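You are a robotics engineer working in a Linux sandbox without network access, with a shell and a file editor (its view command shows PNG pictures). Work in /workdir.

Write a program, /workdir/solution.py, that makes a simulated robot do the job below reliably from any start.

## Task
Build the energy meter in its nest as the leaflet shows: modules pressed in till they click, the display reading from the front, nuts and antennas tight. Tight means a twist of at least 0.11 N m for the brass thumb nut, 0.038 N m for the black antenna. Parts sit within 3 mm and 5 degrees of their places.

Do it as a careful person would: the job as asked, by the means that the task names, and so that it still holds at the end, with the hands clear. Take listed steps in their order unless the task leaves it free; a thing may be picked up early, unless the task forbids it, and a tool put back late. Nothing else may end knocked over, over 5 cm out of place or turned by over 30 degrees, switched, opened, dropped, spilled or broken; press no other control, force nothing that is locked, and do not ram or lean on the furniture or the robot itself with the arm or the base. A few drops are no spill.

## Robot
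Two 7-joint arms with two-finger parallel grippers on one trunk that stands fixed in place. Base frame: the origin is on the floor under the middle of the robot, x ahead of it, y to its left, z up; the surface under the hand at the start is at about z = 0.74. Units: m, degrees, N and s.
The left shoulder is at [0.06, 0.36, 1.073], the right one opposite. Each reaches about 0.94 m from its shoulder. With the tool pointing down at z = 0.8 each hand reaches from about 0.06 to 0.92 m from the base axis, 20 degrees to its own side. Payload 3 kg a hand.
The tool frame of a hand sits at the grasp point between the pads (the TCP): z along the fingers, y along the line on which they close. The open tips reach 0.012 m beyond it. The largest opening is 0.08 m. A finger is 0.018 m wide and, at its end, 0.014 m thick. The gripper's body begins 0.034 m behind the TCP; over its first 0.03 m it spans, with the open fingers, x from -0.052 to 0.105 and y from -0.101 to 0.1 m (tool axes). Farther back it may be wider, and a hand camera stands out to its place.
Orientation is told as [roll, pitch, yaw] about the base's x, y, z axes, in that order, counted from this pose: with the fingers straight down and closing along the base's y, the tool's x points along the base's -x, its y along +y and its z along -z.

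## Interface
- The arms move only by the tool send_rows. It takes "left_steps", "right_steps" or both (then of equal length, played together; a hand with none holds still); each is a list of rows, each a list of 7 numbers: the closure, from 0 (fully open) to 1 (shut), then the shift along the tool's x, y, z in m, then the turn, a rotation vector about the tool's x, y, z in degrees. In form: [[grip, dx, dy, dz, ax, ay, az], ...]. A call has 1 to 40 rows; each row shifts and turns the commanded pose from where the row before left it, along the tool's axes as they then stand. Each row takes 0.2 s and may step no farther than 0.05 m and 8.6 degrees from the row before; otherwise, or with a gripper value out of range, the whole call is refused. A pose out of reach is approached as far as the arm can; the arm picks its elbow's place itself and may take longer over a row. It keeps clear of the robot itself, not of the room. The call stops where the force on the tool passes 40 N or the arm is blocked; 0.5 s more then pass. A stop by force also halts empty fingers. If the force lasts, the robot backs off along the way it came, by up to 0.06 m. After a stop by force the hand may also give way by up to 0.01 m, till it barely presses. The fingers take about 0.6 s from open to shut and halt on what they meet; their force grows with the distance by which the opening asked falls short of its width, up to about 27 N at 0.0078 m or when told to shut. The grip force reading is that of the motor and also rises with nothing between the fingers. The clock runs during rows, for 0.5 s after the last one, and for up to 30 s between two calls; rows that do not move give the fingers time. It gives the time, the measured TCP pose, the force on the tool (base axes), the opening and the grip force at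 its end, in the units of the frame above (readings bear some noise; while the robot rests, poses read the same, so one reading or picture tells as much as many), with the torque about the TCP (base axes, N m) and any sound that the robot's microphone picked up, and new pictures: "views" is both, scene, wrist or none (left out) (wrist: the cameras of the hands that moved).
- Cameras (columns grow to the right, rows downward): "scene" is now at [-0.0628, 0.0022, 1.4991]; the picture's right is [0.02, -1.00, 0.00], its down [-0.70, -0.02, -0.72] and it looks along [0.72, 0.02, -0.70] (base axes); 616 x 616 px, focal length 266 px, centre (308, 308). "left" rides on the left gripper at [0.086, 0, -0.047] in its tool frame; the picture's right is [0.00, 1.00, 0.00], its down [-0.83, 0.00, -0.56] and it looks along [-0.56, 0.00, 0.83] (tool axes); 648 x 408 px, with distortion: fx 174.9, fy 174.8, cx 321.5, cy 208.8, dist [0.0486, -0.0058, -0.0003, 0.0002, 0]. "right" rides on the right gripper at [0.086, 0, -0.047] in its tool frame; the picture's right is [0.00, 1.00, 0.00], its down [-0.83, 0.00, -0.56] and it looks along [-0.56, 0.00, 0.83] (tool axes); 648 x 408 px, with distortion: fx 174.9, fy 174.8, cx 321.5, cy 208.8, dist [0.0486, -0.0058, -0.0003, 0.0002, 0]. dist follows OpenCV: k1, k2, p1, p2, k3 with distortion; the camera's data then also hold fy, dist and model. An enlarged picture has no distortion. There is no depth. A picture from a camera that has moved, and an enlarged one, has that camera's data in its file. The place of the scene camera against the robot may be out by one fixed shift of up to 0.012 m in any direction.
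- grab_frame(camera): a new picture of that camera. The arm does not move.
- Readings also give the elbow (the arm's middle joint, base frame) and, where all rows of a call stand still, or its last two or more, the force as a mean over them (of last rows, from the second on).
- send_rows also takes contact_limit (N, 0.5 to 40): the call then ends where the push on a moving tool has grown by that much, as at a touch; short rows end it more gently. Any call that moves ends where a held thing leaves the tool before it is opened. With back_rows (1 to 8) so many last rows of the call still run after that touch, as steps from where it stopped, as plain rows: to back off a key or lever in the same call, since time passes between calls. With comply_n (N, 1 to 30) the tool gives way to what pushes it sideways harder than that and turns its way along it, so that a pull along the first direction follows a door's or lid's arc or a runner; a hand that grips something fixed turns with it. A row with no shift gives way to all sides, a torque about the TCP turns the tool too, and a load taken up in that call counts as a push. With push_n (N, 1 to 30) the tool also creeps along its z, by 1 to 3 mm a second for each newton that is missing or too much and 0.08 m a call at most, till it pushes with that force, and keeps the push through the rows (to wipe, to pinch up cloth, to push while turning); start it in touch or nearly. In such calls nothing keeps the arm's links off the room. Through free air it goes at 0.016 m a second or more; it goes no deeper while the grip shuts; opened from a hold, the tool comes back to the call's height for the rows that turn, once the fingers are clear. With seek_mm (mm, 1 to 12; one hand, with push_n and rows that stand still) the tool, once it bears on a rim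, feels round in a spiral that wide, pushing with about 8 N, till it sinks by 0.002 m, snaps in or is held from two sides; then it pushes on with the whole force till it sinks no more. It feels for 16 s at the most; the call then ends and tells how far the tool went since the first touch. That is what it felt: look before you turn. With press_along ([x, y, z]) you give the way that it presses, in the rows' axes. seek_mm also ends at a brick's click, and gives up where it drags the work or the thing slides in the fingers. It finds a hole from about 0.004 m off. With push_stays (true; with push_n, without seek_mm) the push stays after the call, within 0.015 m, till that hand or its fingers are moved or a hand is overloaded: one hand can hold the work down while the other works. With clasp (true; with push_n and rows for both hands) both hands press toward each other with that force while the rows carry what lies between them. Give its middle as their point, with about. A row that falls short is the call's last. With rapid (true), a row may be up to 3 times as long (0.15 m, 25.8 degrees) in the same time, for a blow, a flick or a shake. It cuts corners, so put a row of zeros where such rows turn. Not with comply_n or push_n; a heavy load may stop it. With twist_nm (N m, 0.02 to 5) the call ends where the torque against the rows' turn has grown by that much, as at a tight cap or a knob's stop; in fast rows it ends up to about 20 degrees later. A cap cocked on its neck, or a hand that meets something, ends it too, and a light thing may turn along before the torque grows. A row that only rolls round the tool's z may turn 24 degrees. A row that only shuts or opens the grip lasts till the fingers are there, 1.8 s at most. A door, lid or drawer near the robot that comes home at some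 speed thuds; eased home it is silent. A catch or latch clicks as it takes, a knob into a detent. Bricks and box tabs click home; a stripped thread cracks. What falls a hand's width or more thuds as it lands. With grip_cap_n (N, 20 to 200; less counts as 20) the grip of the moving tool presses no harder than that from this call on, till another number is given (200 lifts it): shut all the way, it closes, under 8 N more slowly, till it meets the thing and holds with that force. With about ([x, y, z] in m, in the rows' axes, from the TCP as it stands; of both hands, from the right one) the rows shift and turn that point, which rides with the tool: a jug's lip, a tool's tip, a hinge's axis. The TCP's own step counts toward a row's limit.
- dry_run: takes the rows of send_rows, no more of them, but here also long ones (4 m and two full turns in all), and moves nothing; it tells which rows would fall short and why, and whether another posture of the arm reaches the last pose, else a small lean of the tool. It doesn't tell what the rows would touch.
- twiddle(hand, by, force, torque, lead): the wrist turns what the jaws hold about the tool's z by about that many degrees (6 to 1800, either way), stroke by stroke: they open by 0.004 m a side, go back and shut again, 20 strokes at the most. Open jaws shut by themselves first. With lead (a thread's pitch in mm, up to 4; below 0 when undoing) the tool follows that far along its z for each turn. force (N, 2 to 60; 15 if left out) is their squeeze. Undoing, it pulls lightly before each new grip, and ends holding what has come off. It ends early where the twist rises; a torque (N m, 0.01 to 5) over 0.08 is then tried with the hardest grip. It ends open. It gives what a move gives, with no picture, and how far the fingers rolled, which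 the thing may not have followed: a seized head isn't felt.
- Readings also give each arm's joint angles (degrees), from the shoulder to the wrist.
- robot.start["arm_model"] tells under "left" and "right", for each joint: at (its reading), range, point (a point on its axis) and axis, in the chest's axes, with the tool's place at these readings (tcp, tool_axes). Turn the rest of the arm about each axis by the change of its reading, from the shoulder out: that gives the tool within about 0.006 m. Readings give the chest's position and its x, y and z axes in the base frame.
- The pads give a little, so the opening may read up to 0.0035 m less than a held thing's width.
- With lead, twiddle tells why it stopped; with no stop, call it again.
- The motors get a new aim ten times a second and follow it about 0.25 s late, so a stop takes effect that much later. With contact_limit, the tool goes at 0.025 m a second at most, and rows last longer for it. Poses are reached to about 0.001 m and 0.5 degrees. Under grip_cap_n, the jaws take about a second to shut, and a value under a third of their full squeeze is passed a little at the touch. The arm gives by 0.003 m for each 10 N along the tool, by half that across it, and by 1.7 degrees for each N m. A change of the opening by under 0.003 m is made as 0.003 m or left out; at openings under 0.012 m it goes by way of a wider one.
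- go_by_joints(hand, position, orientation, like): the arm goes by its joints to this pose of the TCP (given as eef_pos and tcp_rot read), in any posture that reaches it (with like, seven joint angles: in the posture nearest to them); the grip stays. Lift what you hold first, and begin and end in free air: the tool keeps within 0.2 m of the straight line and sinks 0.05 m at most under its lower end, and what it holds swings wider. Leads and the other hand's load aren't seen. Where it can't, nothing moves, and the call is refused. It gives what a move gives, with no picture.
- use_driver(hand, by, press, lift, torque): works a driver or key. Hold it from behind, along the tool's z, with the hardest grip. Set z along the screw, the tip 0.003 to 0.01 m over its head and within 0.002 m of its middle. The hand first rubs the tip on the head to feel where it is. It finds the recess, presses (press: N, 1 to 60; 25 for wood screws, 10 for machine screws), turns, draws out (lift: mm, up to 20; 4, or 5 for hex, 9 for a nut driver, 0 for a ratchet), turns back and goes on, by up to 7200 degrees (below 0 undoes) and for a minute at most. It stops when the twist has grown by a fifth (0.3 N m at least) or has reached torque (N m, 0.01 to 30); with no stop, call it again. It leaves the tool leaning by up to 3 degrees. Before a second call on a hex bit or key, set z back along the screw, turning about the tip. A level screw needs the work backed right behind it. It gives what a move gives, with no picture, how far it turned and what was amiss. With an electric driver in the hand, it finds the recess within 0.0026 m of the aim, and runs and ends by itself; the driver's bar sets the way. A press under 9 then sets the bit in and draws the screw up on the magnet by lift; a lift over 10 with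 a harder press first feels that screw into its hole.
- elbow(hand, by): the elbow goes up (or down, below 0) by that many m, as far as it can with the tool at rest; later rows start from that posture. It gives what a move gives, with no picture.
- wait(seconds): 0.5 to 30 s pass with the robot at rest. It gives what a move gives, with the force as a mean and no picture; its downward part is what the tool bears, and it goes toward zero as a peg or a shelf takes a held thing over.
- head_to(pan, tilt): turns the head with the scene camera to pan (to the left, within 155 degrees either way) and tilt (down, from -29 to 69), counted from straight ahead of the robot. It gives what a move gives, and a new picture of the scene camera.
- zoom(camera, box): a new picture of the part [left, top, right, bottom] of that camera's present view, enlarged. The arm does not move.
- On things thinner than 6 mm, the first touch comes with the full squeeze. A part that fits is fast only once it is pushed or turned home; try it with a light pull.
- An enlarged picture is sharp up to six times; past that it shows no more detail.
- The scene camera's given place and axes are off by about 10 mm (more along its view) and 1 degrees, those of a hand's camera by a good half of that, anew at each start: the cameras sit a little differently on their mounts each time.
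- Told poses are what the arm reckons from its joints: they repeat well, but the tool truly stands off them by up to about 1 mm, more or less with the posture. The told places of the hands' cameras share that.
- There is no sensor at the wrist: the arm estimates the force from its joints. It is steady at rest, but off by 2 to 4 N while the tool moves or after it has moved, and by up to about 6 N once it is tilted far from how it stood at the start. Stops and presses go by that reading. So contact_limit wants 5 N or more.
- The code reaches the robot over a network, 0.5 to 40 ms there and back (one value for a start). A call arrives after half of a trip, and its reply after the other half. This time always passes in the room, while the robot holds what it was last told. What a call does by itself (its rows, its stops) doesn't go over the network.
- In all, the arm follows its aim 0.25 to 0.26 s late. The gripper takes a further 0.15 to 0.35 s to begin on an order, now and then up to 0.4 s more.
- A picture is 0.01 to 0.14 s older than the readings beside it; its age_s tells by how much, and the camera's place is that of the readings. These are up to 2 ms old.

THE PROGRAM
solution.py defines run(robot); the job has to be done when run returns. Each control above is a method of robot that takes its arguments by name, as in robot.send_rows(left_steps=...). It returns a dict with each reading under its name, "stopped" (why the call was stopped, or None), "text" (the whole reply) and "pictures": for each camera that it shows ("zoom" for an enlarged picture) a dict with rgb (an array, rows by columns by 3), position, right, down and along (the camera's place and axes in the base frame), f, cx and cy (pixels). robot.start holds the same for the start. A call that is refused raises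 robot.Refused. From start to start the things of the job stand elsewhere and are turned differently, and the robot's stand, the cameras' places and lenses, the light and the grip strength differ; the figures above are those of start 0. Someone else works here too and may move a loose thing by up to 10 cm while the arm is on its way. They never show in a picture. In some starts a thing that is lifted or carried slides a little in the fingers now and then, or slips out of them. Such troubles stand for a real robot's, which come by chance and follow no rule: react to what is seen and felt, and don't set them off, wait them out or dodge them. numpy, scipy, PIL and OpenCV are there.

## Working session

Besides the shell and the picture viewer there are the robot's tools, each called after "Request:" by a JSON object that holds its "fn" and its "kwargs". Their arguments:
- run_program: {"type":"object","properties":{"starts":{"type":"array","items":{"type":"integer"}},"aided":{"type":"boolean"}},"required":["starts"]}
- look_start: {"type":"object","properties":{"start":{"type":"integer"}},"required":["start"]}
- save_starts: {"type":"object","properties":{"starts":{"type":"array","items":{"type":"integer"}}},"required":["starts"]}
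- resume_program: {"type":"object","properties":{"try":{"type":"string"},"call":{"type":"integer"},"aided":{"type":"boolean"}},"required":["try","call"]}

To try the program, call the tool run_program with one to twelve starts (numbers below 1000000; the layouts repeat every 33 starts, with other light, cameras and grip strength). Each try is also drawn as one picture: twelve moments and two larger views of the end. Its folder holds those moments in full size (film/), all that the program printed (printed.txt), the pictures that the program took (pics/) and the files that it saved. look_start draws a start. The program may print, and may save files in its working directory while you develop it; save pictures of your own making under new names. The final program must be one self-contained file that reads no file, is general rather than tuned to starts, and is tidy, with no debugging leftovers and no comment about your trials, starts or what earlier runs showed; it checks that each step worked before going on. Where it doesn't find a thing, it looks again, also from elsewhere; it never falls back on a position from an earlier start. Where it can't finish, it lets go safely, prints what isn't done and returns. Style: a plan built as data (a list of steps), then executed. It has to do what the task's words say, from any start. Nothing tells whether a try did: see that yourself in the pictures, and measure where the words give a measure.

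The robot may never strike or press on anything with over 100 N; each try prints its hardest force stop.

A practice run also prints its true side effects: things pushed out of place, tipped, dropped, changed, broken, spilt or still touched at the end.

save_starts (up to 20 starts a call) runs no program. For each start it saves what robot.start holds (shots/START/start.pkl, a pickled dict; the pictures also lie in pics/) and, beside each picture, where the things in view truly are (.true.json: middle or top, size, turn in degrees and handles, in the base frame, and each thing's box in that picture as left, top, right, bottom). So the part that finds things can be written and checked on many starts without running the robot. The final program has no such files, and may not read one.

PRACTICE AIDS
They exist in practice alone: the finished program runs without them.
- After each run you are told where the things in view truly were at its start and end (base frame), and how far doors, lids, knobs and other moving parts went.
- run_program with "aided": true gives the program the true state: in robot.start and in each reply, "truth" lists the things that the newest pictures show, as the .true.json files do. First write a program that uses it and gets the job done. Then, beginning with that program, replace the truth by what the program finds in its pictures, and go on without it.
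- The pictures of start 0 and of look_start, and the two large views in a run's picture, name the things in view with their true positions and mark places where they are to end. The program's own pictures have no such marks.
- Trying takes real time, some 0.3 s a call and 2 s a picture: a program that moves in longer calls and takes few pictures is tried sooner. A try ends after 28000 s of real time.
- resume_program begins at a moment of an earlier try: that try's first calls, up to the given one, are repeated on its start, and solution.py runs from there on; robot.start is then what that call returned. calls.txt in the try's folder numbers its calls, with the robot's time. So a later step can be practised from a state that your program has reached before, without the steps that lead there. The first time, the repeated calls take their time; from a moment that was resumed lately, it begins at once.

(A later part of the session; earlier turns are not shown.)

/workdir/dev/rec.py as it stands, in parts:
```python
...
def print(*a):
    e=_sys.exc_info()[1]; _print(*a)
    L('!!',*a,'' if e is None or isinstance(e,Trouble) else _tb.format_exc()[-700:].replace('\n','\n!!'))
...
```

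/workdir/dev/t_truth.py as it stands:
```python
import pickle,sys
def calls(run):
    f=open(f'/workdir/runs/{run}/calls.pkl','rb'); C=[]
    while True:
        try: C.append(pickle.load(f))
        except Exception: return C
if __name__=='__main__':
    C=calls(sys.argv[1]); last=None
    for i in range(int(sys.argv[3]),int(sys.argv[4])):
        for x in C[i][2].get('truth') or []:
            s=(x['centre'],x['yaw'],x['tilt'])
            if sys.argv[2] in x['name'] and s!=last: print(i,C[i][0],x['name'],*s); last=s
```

```bash
cd /workdir/dev; cat > t_slips.py <<'E'
from t_truth import *
import numpy as np,glob
for run in sys.argv[1:]:
    C=calls(run)
    for i,(n,kw,r) in enumerate(C):
        if 'left the tool' in str(r.get('stopped')):
            h='left' if 'left_steps' in kw else 'right'; p=np.array(r[h+'_eef_pos'])
            j=max(j for j in range(i) if C[j][0]=='send_rows' and h+'_steps' in C[j][1] and C[j][1][h+'_steps'][0][0]>.99 and C[j-1][2].get(h+'_finger_gap',0)>C[j][2][h+'_finger_gap']+.003)
            g=np.array(C[j][2][h+'_eef_pos']); print(run,i,'t since grip %.1f'%(r['clock']-C[j][2]['clock']),'grip at',g,C[j][2][h+'_tcp_rot'],'gap',C[j][2][h+'_finger_gap'],'stop at',p,r[h+'_tcp_rot'],r.get('heard'))
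            old=[x for k in range(j-12,j+1) for x in C[k][2].get('truth') or [] if np.linalg.norm(np.array(x['centre'])-g)<0.045]
            if not old: continue
            x=min(old,key=lambda x:np.linalg.norm(np.array(x['centre'])-g)); print('    was',x['name'],x['centre'],x['yaw'],x['tilt'])
            new={(str(y['centre']),y['yaw'],y['tilt']) for k in range(i+4,i+14) for y in C[k][2].get('truth') or [] if y['name']==x['name'] and np.linalg.norm(np.array(y['centre'])-p)<0.17}
            print('    now',new)
E
./p t_slips.py 022_start5 022_start8 023_start0 023_start5 023_start6
```

```text
022_start5 474 t since grip 4.3 grip at [ 0.6489 -0.239   0.7707] [-0.2, -0.2, 44.8] gap 0.0112 stop at [ 0.6255 -0.0366  0.8551] [0.2, 0.3, 85.1] thud
    was cream spacer [0.65, -0.238, 0.76] -96.0 0
    now {('[0.632, -0.085, 0.76]', -96.0, 0), ('[0.666, -0.009, 0.776]', -121.0, 0)}
022_start8 204 t since grip 5.3 grip at [0.3886 0.0949 0.7595] [0.1, 53.1, -29.0] gap 0.0133 stop at [0.4264 0.1499 0.7821] [-0.2, 8.7, 44.2] None
    was blue transformer [0.38, 0.1, 0.751] 61.0 90
    now {('[0.426, 0.127, 0.747]', -38.0, 90)}
022_start8 332 t since grip 4.4 grip at [0.3799 0.0999 0.7628] [0.0, 0.0, 150.6] gap 0.0194 stop at [0.5276 0.0642 0.8331] [0.0, 0.0, 116.5] None
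    was blue transformer [0.379, 0.1, 0.75] -29.0 0
    now {('[0.486, 0.075, 0.749]', -54.0, 0), ('[0.645, 0.061, 0.773]', -90.0, 0)}
023_start0 279 t since grip 1.7 grip at [ 0.3179 -0.0707  0.7547] [0.0, 0.2, 164.9] gap 0.0162 stop at [ 0.3171 -0.0705  0.7805] [0.0, 0.2, 164.9] None
    was brass thumb nut [0.319, -0.07, 0.747] 9.0 0
    now {('[0.318, -0.191, 0.746]', 97.0, 180), ('[0.314, -0.051, 0.748]', 1.0, 90)}
023_start0 990 t since grip 6.5 grip at [0.6446 0.0431 0.7724] [0.0, 24.0, -59.8] gap 0.0168 stop at [ 0.3273 -0.0649  0.8422] [0.0, 24.1, 29.9] thud
    was brass thumb nut [0.64, 0.052, 0.764] 126.0 0
    now {('[0.318, -0.191, 0.746]', 97.0, 180), ('[0.318, -0.069, 0.746]', -121.0, 0)}
023_start0 1167 t since grip 1.4 grip at [0.657  0.115  0.7635] [-0.1, -0.2, 74.9] gap 0.0168 stop at [0.6565 0.1152 0.7881] [-0.1, -0.2, 74.9] None
    was brass thumb nut [0.657, 0.116, 0.755] 107.0 180
    now {('[0.659, 0.116, 0.754]', 88.0, 180)}
023_start0 1412 t since grip 2.9 grip at [0.4425 0.1114 0.7558] [0.0, 0.0, 150.0] gap 0.0162 stop at [0.4425 0.111  0.8534] [0.0, 0.0, 150.0] None
    was brass thumb nut [0.442, 0.111, 0.747] -10.0 180
    now {('[0.442, 0.111, 0.746]', -10.0, 180), ('[0.327, 0.11, 0.748]', -91.0, 90)}
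023_start5 319 t since grip 7.4 grip at [ 0.7981 -0.1275  0.7566] [0.1, -12.1, -7.7] gap 0.0194 stop at [0.4492 0.035  0.8376] [0.8, -11.1, 146.1] None
    was blue transformer [0.8, -0.127, 0.747] 172.0 90
    now {('[0.453, 0.009, 0.747]', -20.0, 90)}
023_start5 479 t since grip 5.0 grip at [ 0.3784 -0.0161  0.758 ] [-0.3, 53.0, 103.7] gap 0.0192 stop at [ 0.3452 -0.0609  0.7931] [22.9, -14.2, 154.6] None
    was blue transformer [0.38, -0.024, 0.747] -76.0 90
    now {('[0.314, -0.102, 0.749]', 7.0, 0)}
023_start5 780 t since grip 1.8 grip at [0.4696 0.2403 0.7671] [-2.4, 8.9, 37.8] gap 0.0555 stop at [0.4696 0.2406 0.7921] [-2.4, 8.9, 37.9] None
    was white meter cover [0.469, 0.239, 0.753] 38.0 3
    now {('[0.468, 0.242, 0.753]', 36.0, 3)}
023_start5 837 t since grip 3.3 grip at [0.4407 0.1582 0.7622] [0.2, 0.0, 149.6] gap 0.0555 stop at [0.4917 0.1026 0.8239] [0.0, -0.1, 117.2] None
    was white meter cover [0.441, 0.159, 0.749] -30.0 0
    now {('[0.475, 0.128, 0.753]', -55.0, 3)}
023_start6 571 t since grip 5.1 grip at [ 0.4399 -0.2672  0.7625] [0.2, 24.0, 75.0] gap 0.0111 stop at [ 0.375  -0.1401  0.7813] [0.1, 23.8, 0.5] None
    was cream spacer [0.438, -0.272, 0.752] 174.0 0
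    now {('[0.367, -0.141, 0.746]', 24.0, 90)}
```

```bash
cd /workdir/dev; ls ../runs/023_start9/pics | awk -F_ '$1>=130 && $1<=136 || $1>=712 && $1<=718' | grep png | tr '\n' ' '; ls ../runs/023_start12/pics | awk -F_ '$1>=762 && $1<=790' | grep png | tr '\n' ' '; cat mont.py
```

```text
131_zoom.png 712_zoom.png 716_zoom.png 764_zoom.png 770_zoom.png 780_zoom.png 788_zoom.png import sys,cv2,numpy as np
def mont(files,cols=2,out='/tmp/m.png',scale=1.0,rot=True):
    ims=[]
    for f in files:
        im=cv2.imread(f) if isinstance(f,str) else f
        if rot: im=im[::-1,::-1].copy()
        if scale!=1: im=cv2.resize(im,None,fx=scale,fy=scale,interpolation=cv2.INTER_AREA if scale<1 else cv2.INTER_CUBIC)
        if isinstance(f,str): cv2.putText(im,f.split('/')[-1][:-4],(5,18),0,0.6,(0,0,255),2)
        ims.append(im)
    H=max(i.shape[0] for i in ims);W=max(i.shape[1] for i in ims)
    ims=[cv2.copyMakeBorder(i,0,H-i.shape[0]+2,0,W-i.shape[1]+2,0) for i in ims]
    while len(ims)%cols: ims.append(np.zeros_like(ims[0]))
    cv2.imwrite(out,np.vstack([np.hstack(ims[i:i+cols]) for i in range(0,len(ims),cols)]))
if __name__=='__main__':
    mont(sys.argv[3:],int(sys.argv[1]),scale=float(sys.argv[2]))
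```

```bash
cd /workdir/dev; wc -l src/*; cat src/10_*.py src/15_*.py src/20_*.py
```

```text
  105 src/10_frames.py
   52 src/15_solids.py
  251 src/20_pictures.py
  273 src/30_arm.py
  171 src/40_parts.py
   64 src/45_bench.py
  242 src/50_finding.py
  172 src/60_planning.py
  267 src/70_workplace.py
  376 src/80_job.py
 1973 total
import itertools
from dataclasses import dataclass, field, replace
from functools import cache, cached_property

import cv2
import numpy as np
from scipy import ndimage
from scipy.optimize import least_squares
from scipy.spatial.transform import Rotation


class Trouble(Exception):
    """A step did not go as planned; it may be tried again."""


class Failure(Exception):
    """A step went wrong in a way that trying again would not mend."""


# ---------------------------------------------------------------- frames

def shift(x=0.0, y=0.0, z=0.0):
    pose = np.eye(4)
    pose[:3, 3] = x, y, z
    return pose


def spin(vector):
    """The turn about a rotation vector given in degrees."""
    pose = np.eye(4)
    pose[:3, :3] = cv2.Rodrigues(np.radians(np.asarray(vector, float)))[0]
    return pose


def turn(axis, degrees):
    return spin(np.eye(3)["xyz".index(axis)] * degrees)


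def inv(pose):
    out = np.eye(4)
    out[:3, :3] = pose[:3, :3].T
    out[:3, 3] = -pose[:3, :3].T @ pose[:3, 3]
    return out


def apply(pose, points):
    return np.asarray(points, float) @ pose[:3, :3].T + pose[:3, 3]


def spots(x, y, z):
    """The points with all combinations of these coordinates."""
    return np.array(list(itertools.product(*(np.atleast_1d(v) for v in (x, y, z)))), float)


def raised(pose, height):
    return shift(0, 0, height) @ pose


def unit(vector):
    return vector / (np.sqrt((vector * vector).sum(-1, keepdims=True)) + 1e-12)


def wrap(degrees, period=360.0):
    return (degrees + period / 2) % period - period / 2


def rotvec(pose):
    return np.degrees(Rotation.from_matrix(pose[:3, :3]).as_rotvec())


def apart(a, b):
    """Distance and angle between two poses."""
    return np.linalg.norm(a[:3, 3] - b[:3, 3]), np.linalg.norm(rotvec(inv(a) @ b))


def angle(u, v):
    return np.degrees(np.arccos(np.clip(unit(np.asarray(u, float)) @ unit(np.asarray(v, float)), -1, 1)))


def heading(pose):
    return np.degrees(np.arctan2(pose[1, 0], pose[0, 0]))


def nudged(pose, x, axes=np.eye(4)):
    """The pose shifted by x[:3] and turned about its origin by x[3:], both along the given axes."""
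    out = spin(axes[:3, :3] @ x[3:6]) @ pose
    out[:3, 3] = pose[:3, 3] + axes[:3, :3] @ x[:3]
    return out


UP = np.array([0.0, 0.0, 1.0])
DOWN = np.diag([-1.0, 1.0, -1.0, 1.0])


def tool_pose(at, yaw=0.0, pitch=0.0, roll=0.0):
    """A pose of the tool; a positive pitch lifts its camera side."""
    return shift(*at) @ turn("z", yaw) @ DOWN @ turn("y", pitch) @ turn("x", roll)


def tool_angles(pose):
    """Yaw, pitch and roll as tool_pose takes them."""
    yaw, pitch, roll = Rotation.from_matrix(DOWN[:3, :3] @ pose[:3, :3]).as_euler("ZYX", degrees=True)
    return np.array([-yaw, pitch, roll])


# ---------------------------------------------------------------- solids
# A box is a 4 x 4 matrix that maps the cube from -1 to 1 onto it; a solid is an array of boxes.

FAR = 30.0


def box(x, y, z):
    """A box from its three ranges; a single number stands for as much to either side."""
    low, high = np.array([r if np.ndim(r) else (-r, r) for r in (x, y, z)], float).T
    return shift(*(low + high) / 2) @ np.diag([*(high - low) / 2, 1])


def corners(solid):
    cube = np.array(list(itertools.product((-1, 1), (-1, 1), (-1, 1), (1,))))
    return (np.reshape(solid, (-1, 4, 4)) @ cube.T).transpose(0, 2, 1).reshape(-1, 4)[:, :3]


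def clearance(solids, obstacles):
    """For each of the solids, how far it stays from the obstacles at least; zero or less where they meet."""
    if len(solids) > 1000:
        return np.concatenate([clearance(some, obstacles) for some in np.array_split(solids, 2)])
    reach, extent = np.abs(solids[..., :3, :3]).sum(-1), np.abs(obstacles[:, :3, :3]).sum(-1)
    low, high = (solids[..., :3, 3] - reach).min((0, 1), initial=np.inf), (solids[..., :3, 3] + reach).max((0, 1), initial=-np.inf)
    near = np.all((obstacles[:, :3, 3] + extent > low - FAR) & (obstacles[:, :3, 3] - extent < high + FAR), axis=1)
    obstacles, extent = obstacles[near], extent[near]
    loose = (np.abs(solids[:, :, None, :3, 3] - obstacles[:, :3, 3]) - reach[:, :, None] - extent).max(-1)
    i, j, k = np.nonzero(loose < FAR)
    a, b = solids[i, j, :3], obstacles[k, :3]
    u, v = unit(a[..., :3].transpose(0, 2, 1)), unit(b[..., :3].transpose(0, 2, 1))
    axes = np.concatenate([u, v, unit(np.cross(u[:, :, None], v[:, None]).reshape(-1, 9, 3))], 1)
    gaps = np.abs(axes @ (a - b)[..., 3:])[..., 0] - np.abs(axes @ a[..., :3]).sum(-1) - np.abs(axes @ b[..., :3]).sum(-1)
    out = np.full(len(solids), FAR)
    np.minimum.at(out, i, gaps.max(1, initial=-FAR))
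    return out


def free_room(places, obstacles):
    """How much room there is round each of some places on the table, up to five times FAR."""
    return sum(np.maximum(clearance(np.array([[shift(*place) @ box(half, half, (2, 40))] for place in places]), obstacles), 0)
               for half in FAR * np.arange(5) + 0.1)


def hidden(points, eye, solid):
    """Which of the points the solid hides from the eye."""
    into = np.linalg.inv(solid)[:, :3]
    start = (into @ np.r_[eye, 1])[:, :, None]
    way = into[..., :3] @ (points - eye).T + 1e-9
    a, b = (-1 - start) / way, (1 - start) / way
    enter, leave = np.minimum(a, b).max(1), np.maximum(a, b).min(1)
    return ((enter < leave) & (enter < 1 - 1 / np.linalg.norm(points - eye, axis=1)) & (leave > 0)).any(0)


# ---------------------------------------------------------------- edges of shapes
# Edges are arrays of samples; each row holds a point and the edge's direction there.

def line(a, b, count=10, margin=0.1):
    a, b = np.asarray(a, float), np.asarray(b, float)
    out = np.empty((count, 6))
    out[:, :3] = a + (b - a) * (margin + (1 - 2 * margin) * np.arange(count)[:, None] / (count - 1))
    out[:, 3:] = unit(b - a)
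    return out


def arc(centre, radius, count=16, middle=0.0, half=np.pi):
    a = middle + half * ((np.arange(count) + 0.5) * 2 / count - 1)
    cos, sin, zero = np.cos(a), np.sin(a), 0 * a
    return np.array([radius * cos, radius * sin, zero, -sin, cos, zero]).T + [*centre, 0, 0, 0]


def rim(centre, radius, eye, near, count=10, half=1.3):
    """The part of a level circle that lies toward the eye, or away from it."""
    toward = np.arctan2(eye[1] - centre[1], eye[0] - centre[0])
    return arc(centre, radius, count, toward + (0 if near else np.pi), half)


def flanks(centre, radius, low, high, eye, count=8):
    """The two outlines of an upright cylinder."""
    toward = np.arctan2(eye[1] - centre[1], eye[0] - centre[0])
    distance = np.hypot(eye[0] - centre[0], eye[1] - centre[1])
    if distance < 2 * radius:
        return np.empty((0, 6))
    feet = [(centre[0] + radius * np.cos(a), centre[1] + radius * np.sin(a))
            for a in toward + np.arccos(radius / distance) * np.array([-1, 1])]
    return np.vstack([line((*foot, low), (*foot, high), count) for foot in feet])


def oblong(centre, half_x, half_y, count=10, margin=0.12):
    ends = np.asarray(centre, float) + np.array([[-1, -1, 0], [1, -1, 0], [1, 1, 0], [-1, 1, 0]]) * [half_x, half_y, 0]
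    return np.vstack([line(ends[i - 1], ends[i], count, margin) for i in range(4)])


def walls(centre, half, low, high, eye, inside=False, count=8):
    """The outline of four upright walls, seen from outside them or through their opening."""
    out = []
    for axis, side in itertools.product((0, 1), (-1, 1)):
        facing = side * (eye[axis] - centre[axis]) > half[axis]
        middle = np.array([*centre, high if facing == inside else low], float)
        middle[axis] += side * half[axis]
        along = np.eye(3)[1 - axis] * half[1 - axis]
        out.append(line(middle - along, middle + along, count, 0.22))
    return np.vstack(out)


def block(centre, half, eye, rounding=0.5, count=8):
    """The outline of a block with rounded edges, and more sparsely the edges within that outline."""
    out, eye, half = [np.empty((0, 6))], eye - centre, np.asarray(half, float)
    for k, s, t in itertools.product(range(3), (-1, 1), (-1, 1)):
        i, j = (k + 1) % 3, (k + 2) % 3
        u, v = s * eye[i] - half[i], t * eye[j] - half[j]
        if max(u, v) > 0:
            inner = min(u, v) > 0
            outward = unit(np.array([1.0, 1.0]) if inner else np.abs([v, u]))
            ends = np.zeros((2, 3))
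            ends[:, [i, j]] = (half[[i, j]] - rounding * (1 - outward)) * [s, t]
            ends[:, k] = -half[k], half[k]
            out.append(line(*(ends + centre), count // 2 if inner else count, 0.16))
    return np.vstack(out)


def bevelled(half, eye, bevel=0.65, rounding=1.2):
    """The edges of a block about the origin whose upright edges are rounded and whose top and bottom are bevelled."""
    half, out = np.asarray(half, float), []
    for i, side, end in itertools.product((0, 1), (-1, 1), (-1, 1)):
        u, v = side * eye[i] - half[i], end * eye[2] - half[2]
        for (across, up), facing in (((bevel, 0), v), ((0, bevel), u)):
            if max(facing, u + v) > 0:
                middle = np.eye(3)[i] * side * (half[i] - across) + UP * end * (half[2] - up)
                along = np.eye(3)[1 - i] * half[1 - i]
                out.append(line(middle - along, middle + along, 4 if min(facing, u + v) > 0 else 8, 0.2))
    for signs in spots((-1, 1), (-1, 1), 0):
        u, v, _ = signs * eye - half
        if u * v < 0:
            foot = signs * (half - rounding * (1 - unit(np.abs([v, u, 0]))))
            out.append(line(foot - UP * half[2], foot + UP * half[2], 8, 0.16))
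    return np.vstack(out)


def tube(radius, bore, half, eye, rounding=0.3):
    """The edges of an upright tube about the origin."""
    out = [flanks((0, 0), radius, -half, half, eye)]
    for side in (-1, 1):
        end = (0, 0, side * (half - rounding / 2))
        if side * eye[2] > half + 0.2 * np.hypot(*eye[:2]):
            out += [arc(end, radius - rounding / 2, 20), arc((0, 0, side * half), bore, 14)]
        elif np.hypot(*eye[:2]) > 2 * radius:
            out.append(rim(end, radius - rounding / 2, eye, near=True))
    return np.vstack(out)


def placed(pose, edges):
    return np.hstack([apply(pose, edges[:, :3]), edges[:, 3:] @ pose[:3, :3].T])


# ---------------------------------------------------------------- pictures

DIRECTIONS = 8


@dataclass
class View:
    """A picture with its camera's pose, the solid that may hide things in it, and the tool's pose for a hand's camera."""
    rgb: np.ndarray
    pose: np.ndarray
    f: float
    centre: np.ndarray
    screen: np.ndarray = field(default_factory=lambda: np.empty((0, 4, 4)))
    tool: np.ndarray = None

    @property
    def eye(self):
        return self.pose[:3, 3]

    @cached_property
    def tones(self):
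        return cv2.GaussianBlur(np.sqrt(self.rgb * 255), (0, 0), 0.8)

    @cached_property
    def edge_maps(self):
        """For each direction, how clearly an edge runs across it at each pixel or right beside it, from 0 to 1."""
        dx, dy = (cv2.Sobel(self.tones, -1, *order, scale=1 / 8) for order in ((1, 0), (0, 1)))
        xx, xy, yy = (dx * dx).sum(2), (dx * dy).sum(2), (dy * dy).sum(2)
        energy = xx + yy + 1e-6
        strength = energy / (energy + 0.02 + 4 * np.median(energy))
        return np.array([cv2.GaussianBlur(strength * ((np.cos(a) ** 2 * xx + np.sin(2 * a) * xy + np.sin(a) ** 2 * yy) / energy) ** 4,
                                          (0, 0), 0.5) for a in np.arange(DIRECTIONS) * np.pi / DIRECTIONS], np.float32)

    def pixels(self, points):
        q = (np.asarray(points, float) - self.eye) @ self.pose[:3, :3]
        return self.centre + self.f * q[..., :2] / np.maximum(q[..., 2:], 1.0)

    def rays(self, pixels):
        flat = (np.asarray(pixels, float) - self.centre) / self.f
        return np.concatenate([flat, np.ones_like(flat[..., :1])], -1) @ self.pose[:3, :3].T

    def at_height(self, pixels, z):
        rays = self.rays(pixels)
        return self.eye + rays * ((z - self.eye[2]) / np.minimum(rays[..., 2], -1e-3))[..., None]

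    def shows(self, points):
        pixels = self.pixels(points)
        inside = np.all((pixels >= 3) & (pixels < np.array(self.rgb.shape[1::-1]) - 4), axis=-1)
        return inside & ~hidden(points, self.eye, self.screen)

    def scale(self, point):
        """Pixels for each millimetre at a point."""
        return self.f / max((point - self.eye) @ self.pose[:3, 2], 20.0)

    def aimed_at(self, point, half, grain):
        """The picture as a camera in the same place would take it of the point: half mm round it, grain mm to a pixel."""
        along = unit(point - self.eye)
        right = unit(np.cross(self.pose[:3, 1], along))
        pose = self.pose.copy()
        pose[:3, :3] = np.array([right, np.cross(along, right), along]).T
        size = int(half / grain)
        out = View(None, pose, np.linalg.norm(point - self.eye) / grain, np.full(2, float(size)), self.screen, self.tool)
        grid = np.stack(np.meshgrid(*2 * [np.arange(2 * size + 1)]), -1)
        shrink = self.scale(point) * grain
        rgb = cv2.GaussianBlur(self.rgb, (0, 0), 0.4 * shrink) if shrink > 2 else self.rgb
        out.rgb = sample(rgb, self.pixels(self.eye + 100 * out.rays(grid)))
        return out


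def sample(image, pixels):
    grid = np.asarray(pixels, np.float32)
    count = grid.size // 2
    rows = np.resize(grid, (count // 256 + 1, 256, 2))
    values = cv2.remap(image, rows, None, cv2.INTER_LINEAR, borderMode=cv2.BORDER_REPLICATE)
    return values.reshape(rows.size // 2, -1)[:count].reshape(grid.shape[:-1] + image.shape[2:])


def edge_normals(view, edges):
    pixels = view.pixels(edges[:, :3])
    along = unit(view.pixels(edges[:, :3] + 0.01 * edges[:, 3:]) - pixels)
    return pixels, along[:, ::-1] * [1, -1]


def direction_bins(normals):
    return np.rint(np.arctan2(normals[:, 1], normals[:, 0]) * DIRECTIONS / np.pi).astype(int) % DIRECTIONS


def edge_support(view, edges, poses, blur=3.0):
    """For each of the poses, how strongly the blurred picture's edges run along the edges if they are placed so."""
    tones, out = cv2.GaussianBlur(view.tones, (0, 0), blur), []
    for some in np.array_split(poses, len(poses) // 100 + 1):
        pixels, normals = edge_normals(view, np.vstack([placed(pose, edges) for pose in some]))
        slope = np.linalg.norm(sample(tones, pixels + blur * normals) - sample(tones, pixels - blur * normals), axis=1)
        out.append(np.minimum(slope, 3.0).reshape(len(some), -1).sum(1))
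    return np.concatenate(out)


def find_edges(tones, pixels, normals, reach):
    """How far along its normal each sample finds an edge in the picture, and whether it does."""
    steps = np.arange(-np.ceil(reach) - 1, np.ceil(reach) + 1.01, 0.5)
    across = pixels[:, None] + steps[None, :, None] * normals[:, None]
    beside = normals[:, None, ::-1] * [-1.5, 1.5]
    profile = sum(sample(tones, across + k * beside) for k in (-1, 0, 1)) / 3
    slope = np.linalg.norm(profile[:, 2:] - profile[:, :-2], axis=2)
    steps = steps[2:-2]
    peak = (slope[:, 1:-1] >= slope[:, 2:]) & (slope[:, 1:-1] > slope[:, :-2])
    score = peak * np.minimum(slope[:, 1:-1], 1.0 + 0.3 * slope[:, 1:-1]) * np.exp(-(steps / reach) ** 2)
    best, row = score.argmax(1), np.arange(len(score))
    a, b, c = (slope[row, best + k] for k in range(3))
    return steps[best] + 0.25 * (a - c) / np.minimum(a - 2 * b + c, -1e-6), score.max(1) > 0.1


@dataclass
class Fit:
    """A pose, and the share of its edges that the pictures bear out."""
    pose: np.ndarray
    share: float


def fit_pose(views, edges_in, prior, spread, reaches, axes=np.eye(4), start=None):
    """Fit a thing's pose so that its edges lie on the edges in the pictures.

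    edges_in(view, pose) gives the edges in the thing's own frame. spread says how far the pose may be from
    the prior, in mm and degrees along the axes; reaches says how far, in mm, each round looks for the edges.
    """
    spread, pose, frame = np.asarray(spread, float), prior if start is None else start, axes[:3, :3]
    for reach in reaches:
        rows, looked = [], 0
        for view in views:
            edges = placed(pose, edges_in(view, pose))
            window = float(np.clip(reach * view.scale(edges[:, :3].mean(0)), 1.5, 30))
            edges = edges[view.shows(edges[:, :3])]
            points, (pixels, normals) = edges[:, :3], edge_normals(view, edges)
            offsets, found = find_edges(view.tones, pixels, normals, window)
            push = np.stack([((view.pixels(points + 1e-3 * e) - pixels) * normals).sum(1) / 1e-3 for e in np.eye(3)], 1)
            twist = np.radians(np.cross(points - pose[:3, 3], push))
            rows.append(np.c_[push @ frame, twist @ frame, offsets, np.full(len(points), window)][found])
            looked += len(points)
        slope, miss, window = np.split(np.vstack(rows), [6, 7], axis=1)
        miss, window, step = miss[:, 0], window[:, 0], np.zeros(6)
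        off = np.r_[(pose[:3, 3] - prior[:3, 3]) @ frame, rotvec(pose @ inv(prior)) @ frame]
        for narrowing in np.geomspace(0.6, 0.25, 6):
            width = narrowing * window
            weight = 1 / (1 + ((miss - slope @ step) / width) ** 2) ** 2 / np.maximum(1.0, width) ** 2 / 4
            normal = slope.T @ (slope * weight[:, None]) + np.diag(spread ** -2)
            step = np.linalg.solve(normal, slope.T @ (weight * miss) - off / spread ** 2)
        pose = nudged(pose, step, axes)
    return Fit(pose, np.sum(np.abs(miss - slope @ step) < 0.6 * window) / max(looked, 16))
```

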